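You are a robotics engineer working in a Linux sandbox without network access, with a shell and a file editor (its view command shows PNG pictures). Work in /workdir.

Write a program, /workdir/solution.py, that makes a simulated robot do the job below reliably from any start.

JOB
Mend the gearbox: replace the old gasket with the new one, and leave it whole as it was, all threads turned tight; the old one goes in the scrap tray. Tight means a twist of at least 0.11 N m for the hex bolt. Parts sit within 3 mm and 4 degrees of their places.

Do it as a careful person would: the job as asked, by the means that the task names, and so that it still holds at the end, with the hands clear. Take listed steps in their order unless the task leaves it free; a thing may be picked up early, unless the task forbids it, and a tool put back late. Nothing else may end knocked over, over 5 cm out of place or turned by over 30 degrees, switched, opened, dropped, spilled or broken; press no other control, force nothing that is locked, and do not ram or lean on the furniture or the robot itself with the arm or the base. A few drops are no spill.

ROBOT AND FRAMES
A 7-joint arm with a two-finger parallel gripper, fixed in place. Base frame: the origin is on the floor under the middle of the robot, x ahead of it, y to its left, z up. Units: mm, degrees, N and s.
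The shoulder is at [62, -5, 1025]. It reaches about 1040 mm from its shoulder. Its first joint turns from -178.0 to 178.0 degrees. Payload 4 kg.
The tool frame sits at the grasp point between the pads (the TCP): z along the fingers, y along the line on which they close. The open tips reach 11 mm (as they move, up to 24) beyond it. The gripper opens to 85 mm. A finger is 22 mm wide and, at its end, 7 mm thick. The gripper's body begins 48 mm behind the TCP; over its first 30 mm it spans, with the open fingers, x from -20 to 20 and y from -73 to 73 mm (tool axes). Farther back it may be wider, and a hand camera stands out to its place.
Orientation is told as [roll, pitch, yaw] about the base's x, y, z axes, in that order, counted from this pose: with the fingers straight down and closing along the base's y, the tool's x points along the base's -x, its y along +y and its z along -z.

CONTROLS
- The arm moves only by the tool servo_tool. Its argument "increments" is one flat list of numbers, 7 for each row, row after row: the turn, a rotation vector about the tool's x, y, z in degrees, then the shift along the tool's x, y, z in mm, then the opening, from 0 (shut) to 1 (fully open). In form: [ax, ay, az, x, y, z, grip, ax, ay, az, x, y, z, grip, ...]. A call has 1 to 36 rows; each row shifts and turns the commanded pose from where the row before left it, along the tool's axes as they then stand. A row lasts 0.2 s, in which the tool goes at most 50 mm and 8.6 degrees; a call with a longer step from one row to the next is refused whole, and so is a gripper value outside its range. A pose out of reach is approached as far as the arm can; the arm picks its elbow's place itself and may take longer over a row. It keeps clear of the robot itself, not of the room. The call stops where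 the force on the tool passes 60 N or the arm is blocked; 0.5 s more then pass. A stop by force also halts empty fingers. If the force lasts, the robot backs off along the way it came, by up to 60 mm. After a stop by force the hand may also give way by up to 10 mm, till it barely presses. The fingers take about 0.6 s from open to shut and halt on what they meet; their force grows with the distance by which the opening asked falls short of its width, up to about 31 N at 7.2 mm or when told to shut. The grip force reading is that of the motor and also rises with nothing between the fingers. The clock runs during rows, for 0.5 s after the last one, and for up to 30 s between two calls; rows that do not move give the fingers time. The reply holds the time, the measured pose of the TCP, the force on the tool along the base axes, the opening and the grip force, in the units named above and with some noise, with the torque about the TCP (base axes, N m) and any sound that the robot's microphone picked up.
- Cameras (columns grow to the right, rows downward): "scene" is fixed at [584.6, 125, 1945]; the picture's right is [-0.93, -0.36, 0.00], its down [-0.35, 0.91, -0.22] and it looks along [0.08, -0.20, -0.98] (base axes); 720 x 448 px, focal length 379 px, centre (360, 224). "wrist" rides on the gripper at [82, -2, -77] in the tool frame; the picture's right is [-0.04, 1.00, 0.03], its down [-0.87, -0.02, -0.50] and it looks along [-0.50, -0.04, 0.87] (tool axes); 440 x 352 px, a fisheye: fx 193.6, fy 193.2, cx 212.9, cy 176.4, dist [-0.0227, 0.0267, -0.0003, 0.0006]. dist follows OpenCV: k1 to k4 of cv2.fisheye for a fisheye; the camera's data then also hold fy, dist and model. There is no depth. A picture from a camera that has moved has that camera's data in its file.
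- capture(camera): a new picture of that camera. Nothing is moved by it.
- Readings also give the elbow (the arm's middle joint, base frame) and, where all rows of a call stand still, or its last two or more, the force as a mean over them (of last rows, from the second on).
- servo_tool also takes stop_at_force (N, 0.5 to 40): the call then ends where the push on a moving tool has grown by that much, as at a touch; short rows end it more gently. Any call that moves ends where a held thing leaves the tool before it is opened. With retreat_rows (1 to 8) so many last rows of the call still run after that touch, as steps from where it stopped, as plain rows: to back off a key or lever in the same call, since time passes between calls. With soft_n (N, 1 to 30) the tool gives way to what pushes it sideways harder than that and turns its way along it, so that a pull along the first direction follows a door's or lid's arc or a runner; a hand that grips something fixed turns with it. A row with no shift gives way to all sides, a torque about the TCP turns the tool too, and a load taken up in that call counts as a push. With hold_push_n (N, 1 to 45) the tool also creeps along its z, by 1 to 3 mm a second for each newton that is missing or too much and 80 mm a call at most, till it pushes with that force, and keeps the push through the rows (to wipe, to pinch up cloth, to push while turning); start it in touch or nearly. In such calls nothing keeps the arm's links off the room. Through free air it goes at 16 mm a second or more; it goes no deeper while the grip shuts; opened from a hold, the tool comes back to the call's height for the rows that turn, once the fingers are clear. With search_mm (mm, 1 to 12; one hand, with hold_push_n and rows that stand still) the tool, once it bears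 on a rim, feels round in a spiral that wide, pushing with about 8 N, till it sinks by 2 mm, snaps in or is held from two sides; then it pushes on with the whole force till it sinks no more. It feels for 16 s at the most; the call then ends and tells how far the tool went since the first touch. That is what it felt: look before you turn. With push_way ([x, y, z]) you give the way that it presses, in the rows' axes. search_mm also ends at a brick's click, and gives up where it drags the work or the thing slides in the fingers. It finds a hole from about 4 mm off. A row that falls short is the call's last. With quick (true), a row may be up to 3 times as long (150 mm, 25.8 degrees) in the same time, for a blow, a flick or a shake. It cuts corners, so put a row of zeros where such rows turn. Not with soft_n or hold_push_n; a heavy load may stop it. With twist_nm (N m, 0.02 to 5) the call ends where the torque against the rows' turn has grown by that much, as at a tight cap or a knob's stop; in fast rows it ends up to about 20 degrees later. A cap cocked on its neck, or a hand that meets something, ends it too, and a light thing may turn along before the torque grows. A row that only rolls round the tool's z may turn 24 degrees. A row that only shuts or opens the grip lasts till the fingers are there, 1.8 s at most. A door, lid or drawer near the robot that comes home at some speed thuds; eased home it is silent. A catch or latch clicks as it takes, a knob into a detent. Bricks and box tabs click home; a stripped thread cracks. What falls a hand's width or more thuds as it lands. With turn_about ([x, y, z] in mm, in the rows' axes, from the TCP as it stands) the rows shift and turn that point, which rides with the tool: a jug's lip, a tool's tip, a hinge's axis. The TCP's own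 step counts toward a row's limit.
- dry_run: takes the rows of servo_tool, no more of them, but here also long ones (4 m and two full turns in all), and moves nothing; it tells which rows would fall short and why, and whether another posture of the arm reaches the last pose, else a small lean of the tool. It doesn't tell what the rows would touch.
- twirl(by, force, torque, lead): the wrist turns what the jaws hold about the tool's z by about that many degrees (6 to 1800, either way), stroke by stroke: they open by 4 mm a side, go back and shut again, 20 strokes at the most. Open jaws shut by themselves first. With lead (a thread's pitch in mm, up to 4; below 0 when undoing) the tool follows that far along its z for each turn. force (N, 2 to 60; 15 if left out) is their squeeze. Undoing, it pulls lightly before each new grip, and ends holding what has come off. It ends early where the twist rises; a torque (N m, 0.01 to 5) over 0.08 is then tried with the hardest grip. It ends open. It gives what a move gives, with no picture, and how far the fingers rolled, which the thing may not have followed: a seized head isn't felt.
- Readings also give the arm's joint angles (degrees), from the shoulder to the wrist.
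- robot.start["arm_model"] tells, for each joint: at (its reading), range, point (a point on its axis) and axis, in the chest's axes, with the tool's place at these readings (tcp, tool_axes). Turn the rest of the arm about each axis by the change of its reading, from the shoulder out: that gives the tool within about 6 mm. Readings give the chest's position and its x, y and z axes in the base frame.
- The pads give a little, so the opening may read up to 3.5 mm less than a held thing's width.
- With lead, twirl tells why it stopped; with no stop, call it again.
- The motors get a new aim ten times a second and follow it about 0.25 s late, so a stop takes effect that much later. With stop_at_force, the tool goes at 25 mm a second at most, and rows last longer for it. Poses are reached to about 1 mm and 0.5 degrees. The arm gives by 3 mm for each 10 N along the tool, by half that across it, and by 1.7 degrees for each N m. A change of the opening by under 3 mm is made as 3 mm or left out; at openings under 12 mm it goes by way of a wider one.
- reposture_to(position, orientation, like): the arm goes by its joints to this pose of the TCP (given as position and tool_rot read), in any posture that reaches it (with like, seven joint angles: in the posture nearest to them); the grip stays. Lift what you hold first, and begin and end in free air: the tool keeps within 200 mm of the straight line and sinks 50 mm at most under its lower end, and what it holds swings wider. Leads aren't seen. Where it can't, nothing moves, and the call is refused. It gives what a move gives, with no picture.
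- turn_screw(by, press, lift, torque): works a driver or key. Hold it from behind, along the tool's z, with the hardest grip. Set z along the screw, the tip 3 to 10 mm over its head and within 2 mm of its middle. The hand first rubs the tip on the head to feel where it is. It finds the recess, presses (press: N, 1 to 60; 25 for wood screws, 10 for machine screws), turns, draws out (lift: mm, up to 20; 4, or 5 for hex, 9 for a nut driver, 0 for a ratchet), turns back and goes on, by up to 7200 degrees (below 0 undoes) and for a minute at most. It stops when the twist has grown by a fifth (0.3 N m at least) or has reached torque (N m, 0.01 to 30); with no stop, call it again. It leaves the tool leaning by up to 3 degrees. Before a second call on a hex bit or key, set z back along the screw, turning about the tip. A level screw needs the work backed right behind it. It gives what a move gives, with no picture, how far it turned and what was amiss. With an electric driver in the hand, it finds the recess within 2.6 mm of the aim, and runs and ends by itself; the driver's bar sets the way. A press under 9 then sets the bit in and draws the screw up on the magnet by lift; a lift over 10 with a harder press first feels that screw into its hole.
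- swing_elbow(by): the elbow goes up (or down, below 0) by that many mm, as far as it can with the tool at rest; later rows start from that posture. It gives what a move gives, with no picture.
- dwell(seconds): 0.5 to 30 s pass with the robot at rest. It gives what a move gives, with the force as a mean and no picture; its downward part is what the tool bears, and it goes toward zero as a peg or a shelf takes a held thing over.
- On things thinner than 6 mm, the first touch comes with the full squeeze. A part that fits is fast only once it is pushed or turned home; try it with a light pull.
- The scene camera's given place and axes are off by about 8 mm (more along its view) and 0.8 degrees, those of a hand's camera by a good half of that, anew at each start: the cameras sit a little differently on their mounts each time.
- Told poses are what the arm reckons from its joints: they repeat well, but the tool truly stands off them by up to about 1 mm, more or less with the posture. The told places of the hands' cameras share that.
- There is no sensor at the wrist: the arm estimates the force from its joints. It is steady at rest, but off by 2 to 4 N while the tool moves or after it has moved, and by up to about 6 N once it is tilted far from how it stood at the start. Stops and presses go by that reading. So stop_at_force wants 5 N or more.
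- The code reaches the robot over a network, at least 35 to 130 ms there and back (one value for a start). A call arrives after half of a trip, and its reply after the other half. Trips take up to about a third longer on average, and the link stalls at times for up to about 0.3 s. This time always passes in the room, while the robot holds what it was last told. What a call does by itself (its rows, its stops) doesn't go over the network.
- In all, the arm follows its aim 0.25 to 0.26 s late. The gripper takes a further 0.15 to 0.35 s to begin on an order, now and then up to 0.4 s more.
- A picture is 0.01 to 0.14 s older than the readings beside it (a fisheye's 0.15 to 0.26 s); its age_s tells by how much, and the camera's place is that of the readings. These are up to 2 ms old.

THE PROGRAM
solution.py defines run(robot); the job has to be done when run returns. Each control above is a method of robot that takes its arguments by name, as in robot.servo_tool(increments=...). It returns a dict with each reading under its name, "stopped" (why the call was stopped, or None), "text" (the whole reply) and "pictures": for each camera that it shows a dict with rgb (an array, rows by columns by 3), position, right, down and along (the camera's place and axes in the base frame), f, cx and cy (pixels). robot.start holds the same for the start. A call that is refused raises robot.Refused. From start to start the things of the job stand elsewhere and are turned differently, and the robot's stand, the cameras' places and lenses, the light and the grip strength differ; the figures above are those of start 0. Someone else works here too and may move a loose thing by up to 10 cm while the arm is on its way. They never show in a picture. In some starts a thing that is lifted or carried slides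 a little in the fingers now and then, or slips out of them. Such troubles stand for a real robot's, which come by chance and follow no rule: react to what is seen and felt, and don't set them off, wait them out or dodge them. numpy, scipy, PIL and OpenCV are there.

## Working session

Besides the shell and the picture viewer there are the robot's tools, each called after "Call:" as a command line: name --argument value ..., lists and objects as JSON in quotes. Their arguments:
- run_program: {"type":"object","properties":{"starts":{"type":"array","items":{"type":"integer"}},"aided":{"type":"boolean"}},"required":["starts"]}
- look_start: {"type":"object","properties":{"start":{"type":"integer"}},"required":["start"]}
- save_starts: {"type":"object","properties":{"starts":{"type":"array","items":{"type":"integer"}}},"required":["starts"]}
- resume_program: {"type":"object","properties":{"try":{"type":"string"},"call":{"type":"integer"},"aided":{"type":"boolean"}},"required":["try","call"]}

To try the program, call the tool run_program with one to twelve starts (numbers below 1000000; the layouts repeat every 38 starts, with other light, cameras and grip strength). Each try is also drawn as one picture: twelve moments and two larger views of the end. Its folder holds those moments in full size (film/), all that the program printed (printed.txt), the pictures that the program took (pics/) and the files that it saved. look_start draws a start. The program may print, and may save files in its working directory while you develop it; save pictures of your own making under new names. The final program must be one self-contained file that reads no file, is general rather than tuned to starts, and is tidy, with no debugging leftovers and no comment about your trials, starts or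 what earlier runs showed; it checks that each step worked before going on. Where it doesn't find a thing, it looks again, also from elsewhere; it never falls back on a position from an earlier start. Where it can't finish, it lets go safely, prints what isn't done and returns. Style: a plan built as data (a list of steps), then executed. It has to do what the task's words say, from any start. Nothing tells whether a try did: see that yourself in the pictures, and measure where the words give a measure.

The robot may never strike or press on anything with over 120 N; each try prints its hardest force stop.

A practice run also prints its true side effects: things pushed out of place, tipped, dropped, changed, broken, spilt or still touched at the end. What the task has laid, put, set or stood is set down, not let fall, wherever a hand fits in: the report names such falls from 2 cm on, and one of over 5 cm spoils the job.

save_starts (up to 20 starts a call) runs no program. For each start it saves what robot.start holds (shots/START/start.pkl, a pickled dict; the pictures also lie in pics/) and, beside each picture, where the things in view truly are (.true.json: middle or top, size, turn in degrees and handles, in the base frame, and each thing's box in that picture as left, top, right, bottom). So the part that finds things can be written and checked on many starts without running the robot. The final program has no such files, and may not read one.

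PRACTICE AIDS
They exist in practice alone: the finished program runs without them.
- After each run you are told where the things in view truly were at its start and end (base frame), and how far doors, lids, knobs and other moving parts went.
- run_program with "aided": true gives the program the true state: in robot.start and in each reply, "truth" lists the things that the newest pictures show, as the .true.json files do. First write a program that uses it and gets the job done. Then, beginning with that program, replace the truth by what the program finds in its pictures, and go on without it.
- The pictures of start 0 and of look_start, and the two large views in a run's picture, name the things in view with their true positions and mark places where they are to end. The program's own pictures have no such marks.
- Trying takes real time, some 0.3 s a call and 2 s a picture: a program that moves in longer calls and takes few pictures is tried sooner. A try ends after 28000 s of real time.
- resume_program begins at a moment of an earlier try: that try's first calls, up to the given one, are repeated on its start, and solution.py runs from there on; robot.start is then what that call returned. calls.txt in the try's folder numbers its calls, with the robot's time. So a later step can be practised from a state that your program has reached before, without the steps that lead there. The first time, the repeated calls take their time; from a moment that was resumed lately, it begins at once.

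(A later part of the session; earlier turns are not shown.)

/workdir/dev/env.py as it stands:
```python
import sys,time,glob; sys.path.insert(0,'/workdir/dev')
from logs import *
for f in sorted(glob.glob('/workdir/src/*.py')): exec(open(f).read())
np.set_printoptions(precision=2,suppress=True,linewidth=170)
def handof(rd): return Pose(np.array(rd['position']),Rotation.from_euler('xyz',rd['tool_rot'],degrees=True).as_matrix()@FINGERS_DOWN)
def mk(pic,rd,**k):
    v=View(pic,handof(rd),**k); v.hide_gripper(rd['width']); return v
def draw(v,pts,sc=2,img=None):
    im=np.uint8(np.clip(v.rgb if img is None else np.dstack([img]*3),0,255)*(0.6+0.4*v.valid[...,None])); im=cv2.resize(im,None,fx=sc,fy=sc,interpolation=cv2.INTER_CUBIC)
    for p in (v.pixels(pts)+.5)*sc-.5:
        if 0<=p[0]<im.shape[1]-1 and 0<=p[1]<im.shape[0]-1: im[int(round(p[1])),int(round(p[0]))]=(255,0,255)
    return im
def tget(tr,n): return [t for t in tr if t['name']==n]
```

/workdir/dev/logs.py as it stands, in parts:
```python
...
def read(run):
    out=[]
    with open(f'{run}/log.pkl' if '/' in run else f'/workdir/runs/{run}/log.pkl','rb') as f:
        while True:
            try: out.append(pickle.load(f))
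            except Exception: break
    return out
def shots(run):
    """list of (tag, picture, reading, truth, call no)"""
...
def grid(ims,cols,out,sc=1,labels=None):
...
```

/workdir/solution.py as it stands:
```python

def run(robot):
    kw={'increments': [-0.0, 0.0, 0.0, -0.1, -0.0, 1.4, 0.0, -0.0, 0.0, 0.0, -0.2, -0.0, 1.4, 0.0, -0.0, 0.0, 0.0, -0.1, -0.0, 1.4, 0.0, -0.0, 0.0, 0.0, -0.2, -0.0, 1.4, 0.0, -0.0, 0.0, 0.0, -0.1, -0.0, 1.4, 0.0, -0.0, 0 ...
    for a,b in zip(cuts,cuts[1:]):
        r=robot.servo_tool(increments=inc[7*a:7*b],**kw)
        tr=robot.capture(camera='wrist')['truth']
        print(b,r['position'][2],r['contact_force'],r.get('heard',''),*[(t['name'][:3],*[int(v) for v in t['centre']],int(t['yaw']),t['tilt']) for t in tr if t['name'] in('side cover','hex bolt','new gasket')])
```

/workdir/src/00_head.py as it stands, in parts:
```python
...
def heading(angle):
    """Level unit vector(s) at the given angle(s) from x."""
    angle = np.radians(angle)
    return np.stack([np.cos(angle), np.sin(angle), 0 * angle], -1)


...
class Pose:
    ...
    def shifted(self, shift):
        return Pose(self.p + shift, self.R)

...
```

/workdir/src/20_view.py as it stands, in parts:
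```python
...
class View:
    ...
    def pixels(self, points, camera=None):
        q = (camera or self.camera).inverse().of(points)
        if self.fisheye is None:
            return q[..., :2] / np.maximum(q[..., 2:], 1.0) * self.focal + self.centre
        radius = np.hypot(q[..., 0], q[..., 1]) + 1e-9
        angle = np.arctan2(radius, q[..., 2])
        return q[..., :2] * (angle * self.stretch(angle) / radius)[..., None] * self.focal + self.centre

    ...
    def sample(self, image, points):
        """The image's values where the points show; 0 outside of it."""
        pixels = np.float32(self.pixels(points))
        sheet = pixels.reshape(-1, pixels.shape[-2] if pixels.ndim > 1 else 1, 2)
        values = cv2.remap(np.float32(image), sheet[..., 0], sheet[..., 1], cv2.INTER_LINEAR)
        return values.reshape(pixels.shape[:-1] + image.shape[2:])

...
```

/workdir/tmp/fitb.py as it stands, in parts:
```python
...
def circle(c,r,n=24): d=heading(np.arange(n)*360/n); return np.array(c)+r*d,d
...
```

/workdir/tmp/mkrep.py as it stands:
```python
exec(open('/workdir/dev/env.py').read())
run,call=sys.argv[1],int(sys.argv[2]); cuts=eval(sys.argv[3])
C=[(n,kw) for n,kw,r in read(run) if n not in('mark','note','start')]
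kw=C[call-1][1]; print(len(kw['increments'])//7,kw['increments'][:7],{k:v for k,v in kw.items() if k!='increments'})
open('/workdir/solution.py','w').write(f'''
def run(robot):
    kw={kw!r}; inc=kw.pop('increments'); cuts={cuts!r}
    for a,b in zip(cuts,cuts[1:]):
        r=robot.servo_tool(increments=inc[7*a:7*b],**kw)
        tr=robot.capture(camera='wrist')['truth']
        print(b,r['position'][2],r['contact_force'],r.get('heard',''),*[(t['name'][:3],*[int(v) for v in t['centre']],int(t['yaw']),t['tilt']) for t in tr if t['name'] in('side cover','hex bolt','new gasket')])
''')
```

Call:
resume_program --try "051_start53" --call 225 --aided true

```text
start 53: the program ran to its end; ended at 698 s after 4 calls; force stops 0; side effects: gc bolt2 on the floor; gc cover is still touched; picture: runs/052_start53/film.png
truly, at the start (base frame, mm): new gasket middle [659.0, 249.0, 816.0], turned 63.0 degrees; side cover middle [639.0, -63.0, 877.0], turned -87.0 degrees; hex bolt middle [676.0, 4.0, 869.0], turned -87.0 degrees; hex bolt middle [590.0, 0.0, 869.0], turned -87.0 degrees; hex bolt middle [676.0, -116.0, 869.0], turned 124.0 degrees; hex bolt middle [600.0, -120.0, 870.0], turned -162.0 degrees; old gasket middle [627.0, -64.0, 855.0], turned -87.0 degrees; scrap top [687.0, -301.0, 804.0], turned -80.0 degrees; bolt block middle [601.0, 102.0, 818.0], turned -108.0 degrees; scrap tray middle [687.0, -301.0, 815.0], turned -80.0 degrees
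truly, at the end (base frame, mm): new gasket middle [627.0, -63.0, 855.0], turned -88.0 degrees; side cover middle [638.0, -63.0, 879.0], turned -87.0 degrees; hex bolt middle [644.0, -27.0, 887.0], turned 153.0 degrees; hex bolt middle [-819.0, -654.0, 7.0], turned 3.0 degrees; hex bolt middle [676.0, -116.0, 874.0], turned 123.0 degrees; hex bolt middle [600.0, -120.0, 874.0], turned -147.0 degrees; old gasket middle [676.0, -303.0, 805.0], turned -79.0 degrees; scrap top [687.0, -301.0, 804.0], turned -80.0 degrees; bolt block middle [601.0, 102.0, 818.0], turned -108.0 degrees; scrap tray middle [687.0, -301.0, 815.0], turned -80.0 degrees; gasket rest middle [638.0, 244.0, 807.0], turned -119.0 degrees
truly, parts that move: choke lever turns from 0 (shut) to 45 (open) degrees: -0 at the start, -0 to -0 on the way, -0 at the end; fuel tap turns from 0 (shut) to 60 (open) degrees: 0.1 at the start, 0.1 to 0.1 on the way, 0.1 at the end; throttle lever turns from 0 (shut) to 30 (open) degrees: 0 at the start, 0 to 0 on the way, 0 at the end
7 912.0 [-1.2, -3.7, -5.0]  ('new', 627, -63, 855, -88, 0) ('sid', 638, -64, 886, -87, 4) ('hex', 642, -19, 895, -85, 84) ('hex', 381, -189, 201, 13, 35) ('hex', 675, -117, 877, 121, 4) ('hex', 600, -120, 874, -147, 0)
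15 905.4 [-1.7, -1.5, -1.4] thud ('new', 627, -63, 855, -88, 0) ('sid', 638, -63, 879, -87, 2) ('hex', 644, -27, 887, 153, 83) ('hex', -819, -654, 7, 3, 80) ('hex', 676, -116, 874, 123, 0) ('hex', 600, -120, 874, -147, 0)
```

```bash
cd /workdir && python3 tmp/mkrep.py 051_start53 226 '[0,3,4,5,6,7,8]'
```

```text
15 [-0.0, 0.0, 0.0, -0.1, -0.0, 1.4, 0.0] {'stop_at_force': 10}
```

Call:
resume_program --try "051_start53" --call 225 --aided true

```text
start 53: the program ran to its end; ended at 700 s after 12 calls; force stops 0; side effects: gc cover is still touched; picture: runs/053_start53/film.png
truly, at the start (base frame, mm): new gasket middle [659.0, 249.0, 816.0], turned 63.0 degrees; side cover middle [639.0, -63.0, 877.0], turned -87.0 degrees; hex bolt middle [676.0, 4.0, 869.0], turned -87.0 degrees; hex bolt middle [590.0, 0.0, 869.0], turned -87.0 degrees; hex bolt middle [676.0, -116.0, 869.0], turned 124.0 degrees; hex bolt middle [600.0, -120.0, 870.0], turned -162.0 degrees; old gasket middle [627.0, -64.0, 855.0], turned -87.0 degrees; scrap top [687.0, -301.0, 804.0], turned -80.0 degrees; bolt block middle [601.0, 102.0, 818.0], turned -108.0 degrees; scrap tray middle [687.0, -301.0, 815.0], turned -80.0 degrees
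truly, at the end (base frame, mm): new gasket middle [627.0, -64.0, 855.0], turned -87.0 degrees; side cover middle [638.0, -63.0, 881.0], turned -88.0 degrees; hex bolt middle [676.0, -116.0, 874.0], turned 137.0 degrees; hex bolt middle [600.0, -120.0, 874.0], turned -161.0 degrees; old gasket middle [676.0, -303.0, 805.0], turned -79.0 degrees; scrap top [687.0, -301.0, 804.0], turned -80.0 degrees; bolt block middle [601.0, 102.0, 818.0], turned -108.0 degrees; scrap tray middle [687.0, -301.0, 815.0], turned -80.0 degrees; gasket rest middle [638.0, 244.0, 807.0], turned -119.0 degrees
3 916.8 [0.6, -1.0, -4.1]  ('new', 626, -64, 855, -87, 0) ('sid', 638, -63, 888, -87, 0) ('hex', 676, -116, 879, 137, 0) ('hex', 600, -120, 880, -161, 0)
4 915.4 [1.0, -1.0, -3.6]  ('new', 626, -64, 855, -87, 0) ('sid', 638, -63, 886, -87, 0) ('hex', 676, -117, 878, 137, 0) ('hex', 600, -120, 878, -161, 0)
5 914.2 [1.1, -1.2, -3.3]  ('new', 626, -64, 855, -87, 0) ('sid', 639, -63, 885, -87, 0) ('hex', 676, -117, 877, 137, 0) ('hex', 600, -120, 877, -161, 0)
6 912.6 [0.7, -0.7, -3.3]  ('new', 627, -64, 855, -87, 0) ('sid', 639, -64, 883, -87, 1) ('hex', 676, -117, 876, 137, 1) ('hex', 600, -120, 876, -161, 1)
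7 911.7 [-0.1, -0.2, -2.4]  ('new', 627, -64, 855, -87, 0) ('sid', 638, -63, 882, -87, 0) ('hex', 676, -116, 874, 137, 0) ('hex', 600, -120, 874, -161, 0)
8 910.5 [-0.4, -0.7, -1.8]  ('new', 627, -64, 855, -87, 0) ('sid', 638, -63, 881, -88, 0) ('hex', 676, -116, 874, 137, 0) ('hex', 600, -120, 874, -161, 0)
```

```bash
cd /workdir && cat > tmp/ex27.py <<'E'

def run(robot):
    robot.start['arm_model']=dict(point=[[62,-5,0],[62,-5,0],[0,0,0],[62,-5,420.9],[0,0,0],[62,-5,735.3]],tcp=[62,-5,735.3+309.5])
    arm=Arm(robot); arm.opening=0; top=arm.aim; rng=np.random.default_rng(1)
    def show(*a):
        tr=robot.capture(camera='wrist')['truth']; r=arm.reading
        print(*a,r['position'][2],np.round(r.get('mean force')).astype(int),r.get('heard',''),*['%s%d/%d'%(t['name'][0],t['centre'][2],t['tilt']) for t in tr if t['name'] in('side cover','hex bolt')])
        return any(t['tilt']>20 for t in tr if t['name']=='hex bolt') or r.get('heard')
    for step in (0.1,0.3,0.7,1.5):
        for ang in range(0,360,60):
            t=top.shifted(heading(ang)*1.0); arm.go(t,t.shifted(-UP*2),step=2)
            arm.go(t.shifted(-UP*6.5),step=step,rest=3)
            if show(step,ang): return
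            arm.go(t,step=2)
E
cat src/*.py tmp/ex27.py > solution.py
```

```text
(no output)
```

Call:
resume_program --try "051_start53" --call 225 --aided true

```text
start 53: the program ran to its end; ended at 879 s after 102 calls; force stops 0; side effects: gc cover is still touched; picture: runs/054_start53/film.png
truly, at the start (base frame, mm): new gasket middle [659.0, 249.0, 816.0], turned 63.0 degrees; side cover middle [639.0, -63.0, 877.0], turned -87.0 degrees; hex bolt middle [676.0, 4.0, 869.0], turned -87.0 degrees; hex bolt middle [590.0, 0.0, 869.0], turned -87.0 degrees; hex bolt middle [676.0, -116.0, 869.0], turned 124.0 degrees; hex bolt middle [600.0, -120.0, 870.0], turned -162.0 degrees; old gasket middle [627.0, -64.0, 855.0], turned -87.0 degrees; scrap top [687.0, -301.0, 804.0], turned -80.0 degrees; bolt block middle [601.0, 102.0, 818.0], turned -108.0 degrees; scrap tray middle [687.0, -301.0, 815.0], turned -80.0 degrees
truly, at the end (base frame, mm): new gasket middle [627.0, -65.0, 855.0], turned -87.0 degrees; side cover middle [639.0, -64.0, 891.0], turned -87.0 degrees; hex bolt middle [677.0, -116.0, 885.0], turned 140.0 degrees; hex bolt middle [600.0, -121.0, 886.0], turned -162.0 degrees; old gasket middle [676.0, -303.0, 805.0], turned -79.0 degrees; scrap top [687.0, -301.0, 804.0], turned -80.0 degrees; bolt block middle [601.0, 102.0, 818.0], turned -108.0 degrees; scrap tray middle [687.0, -301.0, 815.0], turned -80.0 degrees; gasket rest middle [638.0, 244.0, 807.0], turned -119.0 degrees
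0.1 0 914.7 [ 1 -2 -4]  s885/0 h877/0 h878/0
0.1 60 915.3 [-2 -1 -3]  s886/0 h878/0 h878/0
0.1 120 915.4 [-1 -3 -3]  s886/0 h878/0 h878/0
0.1 180 914.8 [-2 -2 -4]  s886/0 h878/0 h878/0
0.1 240 915.3 [-1 -2 -3]  s886/0 h878/0 h878/0
0.1 300 914.9 [-1 -2 -3]  s886/0 h878/0 h878/0
0.3 0 914.9 [-2 -2 -5]  s886/0 h878/0 h878/0
0.3 60 914.7 [-1 -2 -3]  s886/1 h878/1 h878/1
0.3 120 914.7 [-2 -1 -4]  s885/1 h878/1 h878/1
0.3 180 914.7 [-2 -1 -4]  s885/1 h878/1 h879/1
0.3 240 914.8 [-1 -2 -4]  s885/2 h879/2 h879/2
0.3 300 914.5 [-2  0 -6]  s885/3 h880/3 h880/3
0.7 0 915.7 [-2 -1 -3]  s886/4 h881/4 h882/4
0.7 60 914.7 [-1 -2 -3]  s885/5 h881/5 h882/5
0.7 120 915.2 [-1  0 -4]  s885/5 h881/5 h882/5
0.7 180 916.3 [-2  0 -1]  s886/6 h883/6 h883/6
0.7 240 916.4 [-3  0 -1]  s886/5 h877/7 h883/5 h883/5
0.7 300 916.2 [-1 -1 -1]  s886/5 h883/5 h883/5
1.5 0 916.4 [-1  0 -2]  s886/5 h883/5 h883/5
1.5 60 915.5 [-1 -2 -4]  s885/5 h882/5 h882/5
1.5 120 915.3 [ 0 -1 -3]  s885/5 h882/5 h882/5
1.5 180 916.5 [-2  0 -2]  s886/5 h883/5 h883/5
1.5 240 916.2 [-2 -2 -4]  s885/4 h882/4 h882/4
1.5 300 914.9 [ 0  0 -4]  s884/2 h877/2 h878/2
```

```bash
cd /workdir && python3 tmp/mkrep.py 051_start53 226 '[0,5]'
```

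```text
15 [-0.0, 0.0, 0.0, -0.1, -0.0, 1.4, 0.0] {'stop_at_force': 10}
```

Call:
resume_program --try "051_start53" --call 225 --aided true

```text
start 53: the program ran to its end; ended at 695 s after 2 calls; force stops 0; side effects: gc cover is still touched; picture: runs/055_start53/film.png
truly, at the start (base frame, mm): new gasket middle [659.0, 249.0, 816.0], turned 63.0 degrees; side cover middle [639.0, -63.0, 877.0], turned -87.0 degrees; hex bolt middle [676.0, 4.0, 869.0], turned -87.0 degrees; hex bolt middle [590.0, 0.0, 869.0], turned -87.0 degrees; hex bolt middle [676.0, -116.0, 869.0], turned 124.0 degrees; hex bolt middle [600.0, -120.0, 870.0], turned -162.0 degrees; old gasket middle [627.0, -64.0, 855.0], turned -87.0 degrees; scrap top [687.0, -301.0, 804.0], turned -80.0 degrees; bolt block middle [601.0, 102.0, 818.0], turned -108.0 degrees; scrap tray middle [687.0, -301.0, 815.0], turned -80.0 degrees
truly, at the end (base frame, mm): new gasket middle [627.0, -63.0, 855.0], turned -88.0 degrees; side cover middle [638.0, -63.0, 887.0], turned -87.0 degrees; hex bolt middle [644.0, -10.0, 897.0], turned -78.0 degrees; hex bolt middle [447.0, -44.0, 753.0], turned 99.0 degrees; hex bolt middle [675.0, -116.0, 878.0], turned 125.0 degrees; hex bolt middle [600.0, -120.0, 874.0], turned -148.0 degrees; old gasket middle [676.0, -303.0, 805.0], turned -79.0 degrees; scrap top [687.0, -301.0, 804.0], turned -80.0 degrees; bolt block middle [601.0, 102.0, 818.0], turned -108.0 degrees; scrap tray middle [687.0, -301.0, 815.0], turned -80.0 degrees; gasket rest middle [638.0, 244.0, 807.0], turned -119.0 degrees
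5 912.5 [-1.6, -3.3, -5.0]  ('new', 627, -63, 855, -88, 0) ('sid', 638, -63, 887, -87, 4) ('hex', 675, -117, 878, 125, 4) ('hex', 600, -120, 874, -148, 0)
```

```bash
cd /workdir && cat > tmp/t32.py <<'E'
exec(open('/workdir/dev/env.py').read())
Q=lambda p:Pose(np.array(p[0]),np.array(p[1]))
run='051_start53'; ims=[]
st=[kw['state'] for n,kw,r in read(run) if n=='note' and kw['kind']=='step'][-1]; K=dict(mount=np.array(st['mount']),white=np.array(st['white']))
seat=Q(st['seat']); s=st['size']
S=[x for x in shots(run) if 135<x[4]<215]
V=[mk(x[1],x[2],**K) for x in S]
V=[v for v in V if v.sample(v.valid,seat.of(PIN_HOLES*s)).min()>0.9]
def obl(v):
    p=seat.of(PIN_HOLES[0]*s); return np.linalg.norm(v.pixels(p+UP*10)-v.pixels(p))
for v in sorted(V,key=obl)[-2:]+V[-2:]:
    for P in (PIN_HOLES[0],PIN_HOLES[1],BOLT_HOLES[0]):
        p=seat.of(P*s); sc=10
        im=cv2.resize(np.uint8(np.clip(v.rgb*1.4,0,255)),None,fx=sc,fy=sc,interpolation=cv2.INTER_CUBIC)
        for z in (0,4,8,12): cv2.circle(im,tuple(np.int32((v.pixels(p+UP*z)+.5)*sc)),2,(255,0,255),-1)
        x,y=np.int32(v.pixels(p)*sc); ims.append(im[max(y-140,0):y+140,max(x-140,0):x+140])
grid(ims,6,'tmp/a.png',0.8)
E
python3 tmp/t32.py
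```

```text
(no output)
```

View /workdir/tmp/a.png

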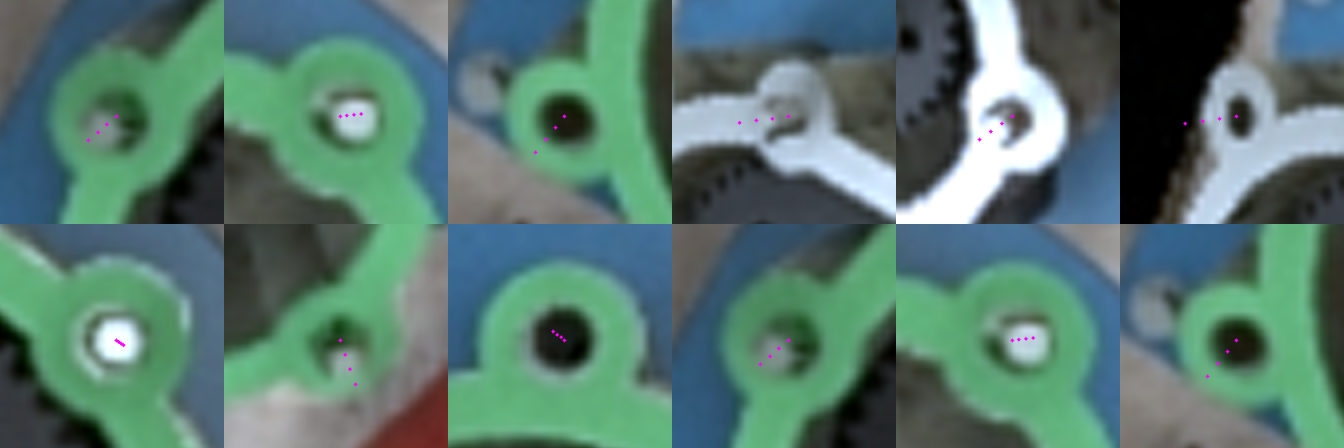

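```bash
cd /workdir && wc src/*.py && cat src/00_head.py src/10_arm.py
```

```text
  115   353  3236 src/00_head.py
  177   974  8290 src/10_arm.py
  263  1465 13019 src/20_view.py
   78   575  4184 src/30_shapes.py
  133   832  6110 src/40_parts.py
  564  2875 27551 src/50_job.py
 1330  7074 62390 total
"""Replace the gasket of a gearbox: bolts undone, cover off, gaskets swapped, cover on, bolts tight.

Units are mm, degrees, N and s. The hand camera does the seeing; its mount is calibrated on the new gasket.
"""
from dataclasses import dataclass
from itertools import product
from typing import Callable

import cv2
import numpy as np
from scipy import ndimage
from scipy.optimize import least_squares
from scipy.spatial.transform import Rotation

UP = np.array([0.0, 0.0, 1.0])


class Unfinished(Exception):
    """A step could not be done."""


# ---------------------------------------------------------------- geometry

def turn(vector):
    """Rotation matrix of a rotation vector."""
    return Rotation.from_rotvec(np.array(vector, float), degrees=True).as_matrix()


def turn_vector(matrix):
    return Rotation.from_matrix(matrix).as_rotvec(degrees=True)


def unit(vector):
    vector = np.asarray(vector, float)
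    return vector / (np.linalg.norm(vector, axis=-1, keepdims=True) + 1e-12)


def heading(angle):
    """Level unit vector(s) at the given angle(s) from x."""
    angle = np.radians(angle)
    return np.stack([np.cos(angle), np.sin(angle), 0 * angle], -1)


def bearing(vector):
    return np.degrees(np.arctan2(vector[1], vector[0]))


def wrap(angle, period=360.0):
    return (angle + period / 2) % period - period / 2


def apart(a, b):
    """Level distance between points."""
    return np.linalg.norm(np.asarray(a)[..., :2] - np.asarray(b)[..., :2], axis=-1)


def at_height(point, z):
    return np.array([point[0], point[1], z], float)


def swing(a, b):
    """The shortest rotation vector that takes direction a to direction b."""
    axis = np.cross(a, b)
    return unit(axis) * np.degrees(np.arctan2(np.linalg.norm(axis), np.dot(a, b)))


@dataclass(frozen=True)
class Pose:
    p: np.ndarray
    R: np.ndarray

    @staticmethod
    def level(point, yaw=0.0):
        return Pose(np.array(point, float), turn(UP * yaw))

    def __matmul__(self, other):
        return Pose(self.of(other.p), self.R @ other.R)

    def of(self, points):
        return np.asarray(points, float) @ self.R.T + self.p

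    def inverse(self):
        return Pose(-self.R.T @ self.p, self.R.T)

    def shifted(self, shift):
        return Pose(self.p + shift, self.R)

    def turned(self, vector, pivot=None):
        pivot = self.p if pivot is None else pivot
        rotation = turn(vector)
        return Pose(pivot + rotation @ (self.p - pivot), rotation @ self.R)

    def nudged(self, step):
        """Shifted by step[:3] and turned by step[3:6], both in its own axes."""
        return self @ Pose(np.asarray(step[:3], float), turn(step[3:6]))

    def freed(self, axes, values):
        """Nudged along only some of those six axes."""
        step = np.zeros(6)
        step[list(axes)] = values
        return self.nudged(step)

    def gap(self, other):
        """The distance to another pose, a degree counting as a millimetre."""
        return np.hypot(np.linalg.norm(other.p - self.p), np.linalg.norm(turn_vector(self.R.T @ other.R)))

    @property
    def yaw(self):
        return bearing(self.R[:, 0])

    @property
    def tilt(self):
        return np.linalg.norm(swing(UP, self.R[:, 2]))


# ---------------------------------------------------------------- the arm

FINGERS_DOWN = np.diag([-1.0, 1.0, -1.0])
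FULL_OPENING = 85.0
MAX_ROWS = 36
STROKE = 300.0


def tip_reach(opening):
    """How far the finger tips stand beyond the TCP: they swing on links as the jaws shut."""
    return 24.0 - 13.0 * (max(opening - 10.0, 0.0) / 75.0) ** 2


def hand_down(point, yaw):
    return Pose(np.array(point, float), turn(UP * yaw) @ FINGERS_DOWN)


class Arm:
    """Absolute moves on top of servo_tool, which only takes steps from the pose last commanded."""

    def __init__(self, robot):
        self.robot = robot
        self.reading = robot.start
        self.aim = self.pose
        self.settled_readings = 1
        self.opening = FULL_OPENING
        model = robot.start["arm_model"]
        joints = np.array(model["point"])
        self.shoulder = np.array(robot.start["chest position"]) + at_height(joints[0], joints[1][2])
        self.span = np.linalg.norm(joints[3] - joints[1]) + np.linalg.norm(joints[5] - joints[3])
        self.hand_length = np.linalg.norm(model["tcp"] - joints[5])

    @property
    def pose(self):
        rotation = Rotation.from_euler("xyz", self.reading["tool_rot"], degrees=True).as_matrix()
        return Pose(np.array(self.reading["position"], float), rotation @ FINGERS_DOWN)

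    @property
    def width(self):
        return self.reading["width"]

    def easy_yaw(self, point):
        """The hand's yaw over a point that leaves the last joint in the middle of its range."""
        return 180.0 + bearing(np.asarray(point) - self.shoulder)

    def slack(self, pose):
        """How much reach the arm has to spare at a pose."""
        return self.span - np.linalg.norm(pose.of([0, 0, -self.hand_length]) - self.shoulder)

    def reaches(self, pose):
        """Whether the hand can come straight down to the pose, with wrist and camera above the fingers."""
        twist = self.lean_and_yaw(pose)[1] - self.easy_yaw(pose.p)
        return self.slack(pose.shifted(UP * 35)) > 8 and abs(twist) < 165 and pose.R[2, 2] < 0 and pose.R[2, 0] > -0.6

    def leaned(self, pose, pivot, spare=15.0):
        """The pose, leaned outward about the pivot just enough to be in reach."""
        axis = np.cross(unit(at_height(pivot - self.shoulder, 0)), UP)
        for angle in np.arange(0.0, 45.0, 0.5):
            leaning = pose.turned(axis * angle, pivot)
            if self.slack(leaning) >= spare:
                break
        return leaning

    def lean_and_yaw(self, pose):
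        """The yaw counts on past a half turn where the last joint now does."""
        lean = swing(-UP, pose.R[:, 2])
        yaw = bearing((turn(-lean) @ pose.R @ FINGERS_DOWN)[:, 0])
        near = self.easy_yaw(pose.p) + (self.reading["joint angles"][-1] if pose is self.aim else 0.0)
        return lean, near + wrap(yaw - near)

    def path(self, start, goal, step, turn_step):
        """Poses on the straight way to the goal, turning the way round that the wrist can."""
        (lean0, yaw0), (lean1, yaw1) = self.lean_and_yaw(start), self.lean_and_yaw(goal)
        angle = np.linalg.norm(lean1 - lean0) + abs(yaw1 - yaw0)
        count = int(max(np.linalg.norm(goal.p - start.p) / step, angle / turn_step)) + 1
        return [hand_down(start.p + t * (goal.p - start.p), yaw0 + t * (yaw1 - yaw0)).turned(lean0 + t * (lean1 - lean0))
                for t in np.arange(1, count + 1) / count]

    def send(self, rows, **options):
        """Run rows of [turn, shift, opening]; returns why they were stopped, or None."""
        for first in range(0, len(rows), MAX_ROWS):
            chunk = rows[first:first + MAX_ROWS]
            way = [self.aim]
            for row in chunk:
                way.append(way[-1].nudged([*row[3:6], *row[:3]]))
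            flat = [float(value) for row in chunk for value in (*row[:6], row[6] / FULL_OPENING)]
            self.reading = self.robot.servo_tool(increments=flat, **options)
            self.aim, self.opening = way[-1], chunk[-1][6]
            if self.reading["stopped"] or np.linalg.norm(self.pose.p - self.aim.p) > 12:
                self.resume_from(way)
                return self.reading["stopped"] or "the pose was not reached"
        return None

    def resume_from(self, way):
        """After a stop, the commanded pose lies on the way, as far along as the tool got."""
        here = self.pose
        fine = [Pose(a.p + t * (b.p - a.p), a.R @ turn(t * turn_vector(a.R.T @ b.R)))
                for a, b in zip(way, way[1:]) for t in np.linspace(0, 1, 13)]
        gaps = [here.gap(pose) for pose in fine]
        self.aim, self.settled_readings = (fine[int(np.argmin(gaps))], 3) if min(gaps) < 3 else (here, 1)

    def go(self, *goals, opening=None, step=30.0, turn_step=8.0, rest=0, **options):
        """Move through the goals, step mm a row, then stand still for some rows."""
        opening = self.opening if opening is None else opening
        rows, aim = [], self.aim
        for goal in goals:
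            for pose in self.path(aim, goal, step, turn_step):
                change = aim.inverse() @ pose
                shift, spin = np.round(change.p, 1), np.round(turn_vector(change.R), 1)
                rows.append([*spin, *shift, opening])
                aim = aim.nudged([*shift, *spin])
        return self.send(rows + [[0] * 6 + [opening]] * rest, **options)

    def hover(self, *goals, **options):
        """Move through free air and come to rest; the reading there corrects the reckoned aim."""
        stopped = self.go(*goals, rest=3, **options)
        if not stopped:
            self.settled_readings += 1
            miss = self.aim.inverse() @ self.pose
            miss = np.r_[miss.p, turn_vector(miss.R)]
            gain = 1.0 if np.linalg.norm(miss) > 3 else max(1 / self.settled_readings, 0.1)
            self.aim = self.aim.nudged(gain * miss)
        return stopped

    def jaws(self, opening, rest=0):
        self.send([[0] * 6 + [opening]] * (1 + rest))
        return self.width

    def lower(self, goal, force, leeway, beyond):
        """Go down slowly, up to beyond mm past the goal, till a touch. Returns the height left above the goal."""
        for _ in range(4):
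            before = self.pose.p[2]
            touched = self.go(goal.shifted(-UP * beyond), step=1.5, stop_at_force=force)
            left = self.pose.p[2] - goal.p[2]
            if not touched or left < leeway or before - self.pose.p[2] < 1.5:
                break
        return left

    def feel_in(self, push):
        """Feel round for the pins with the held part."""
        down = self.aim.R.T @ -UP
        self.send([[0] * 6 + [self.opening]] * 10, hold_push_n=push, search_mm=3, push_way=down.tolist())
        self.take_over(self.reading)

    def spin(self, way, opening):
        """One stroke: shut, roll by STROKE while following the thread (way 1 is clockwise), open and roll back."""
        turning = [[0, 0, way * STROKE / 15, 0, 0, way * sink, 0] for sink in (0.1, 0.1, 0.0) * 5]
        back = [[0, 0, -way * STROKE / 15, 0, 0, 0, opening]] * 15
        stopped = self.send([[0] * 7] + turning)
        empty = "the fingers found no head" if self.width < 4 else None
        return stopped or self.send([[0] * 6 + [opening]] + back) or empty

    def tug(self, opening):
        """Draw a bolt off the end of its thread, so little that it does not catch again. Returns the pull that it bore."""
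        start = self.aim
        raised = start.shifted(UP * 2.5)
        self.jaws(0)
        self.go(raised, raised, raised.turned(UP * 60), rest=6)
        pulling = self.reading["contact_force"][2]
        self.jaws(opening, rest=6)
        pull = self.reading["contact_force"][2] - pulling
        self.go(start)
        return pull

    def twirl(self, **arguments):
        self.take_over(self.robot.twirl(**arguments))
        return self.reading["stopped"] or ""

    def take_over(self, reading):
        self.reading = reading
        self.aim, self.settled_readings = self.pose, 1

    def reposture(self, pose, joints):
        angles = Rotation.from_matrix(pose.R @ FINGERS_DOWN).as_euler("xyz", degrees=True)
        self.take_over(self.robot.reposture_to(position=pose.p.tolist(), orientation=angles.tolist(), like=joints))
```

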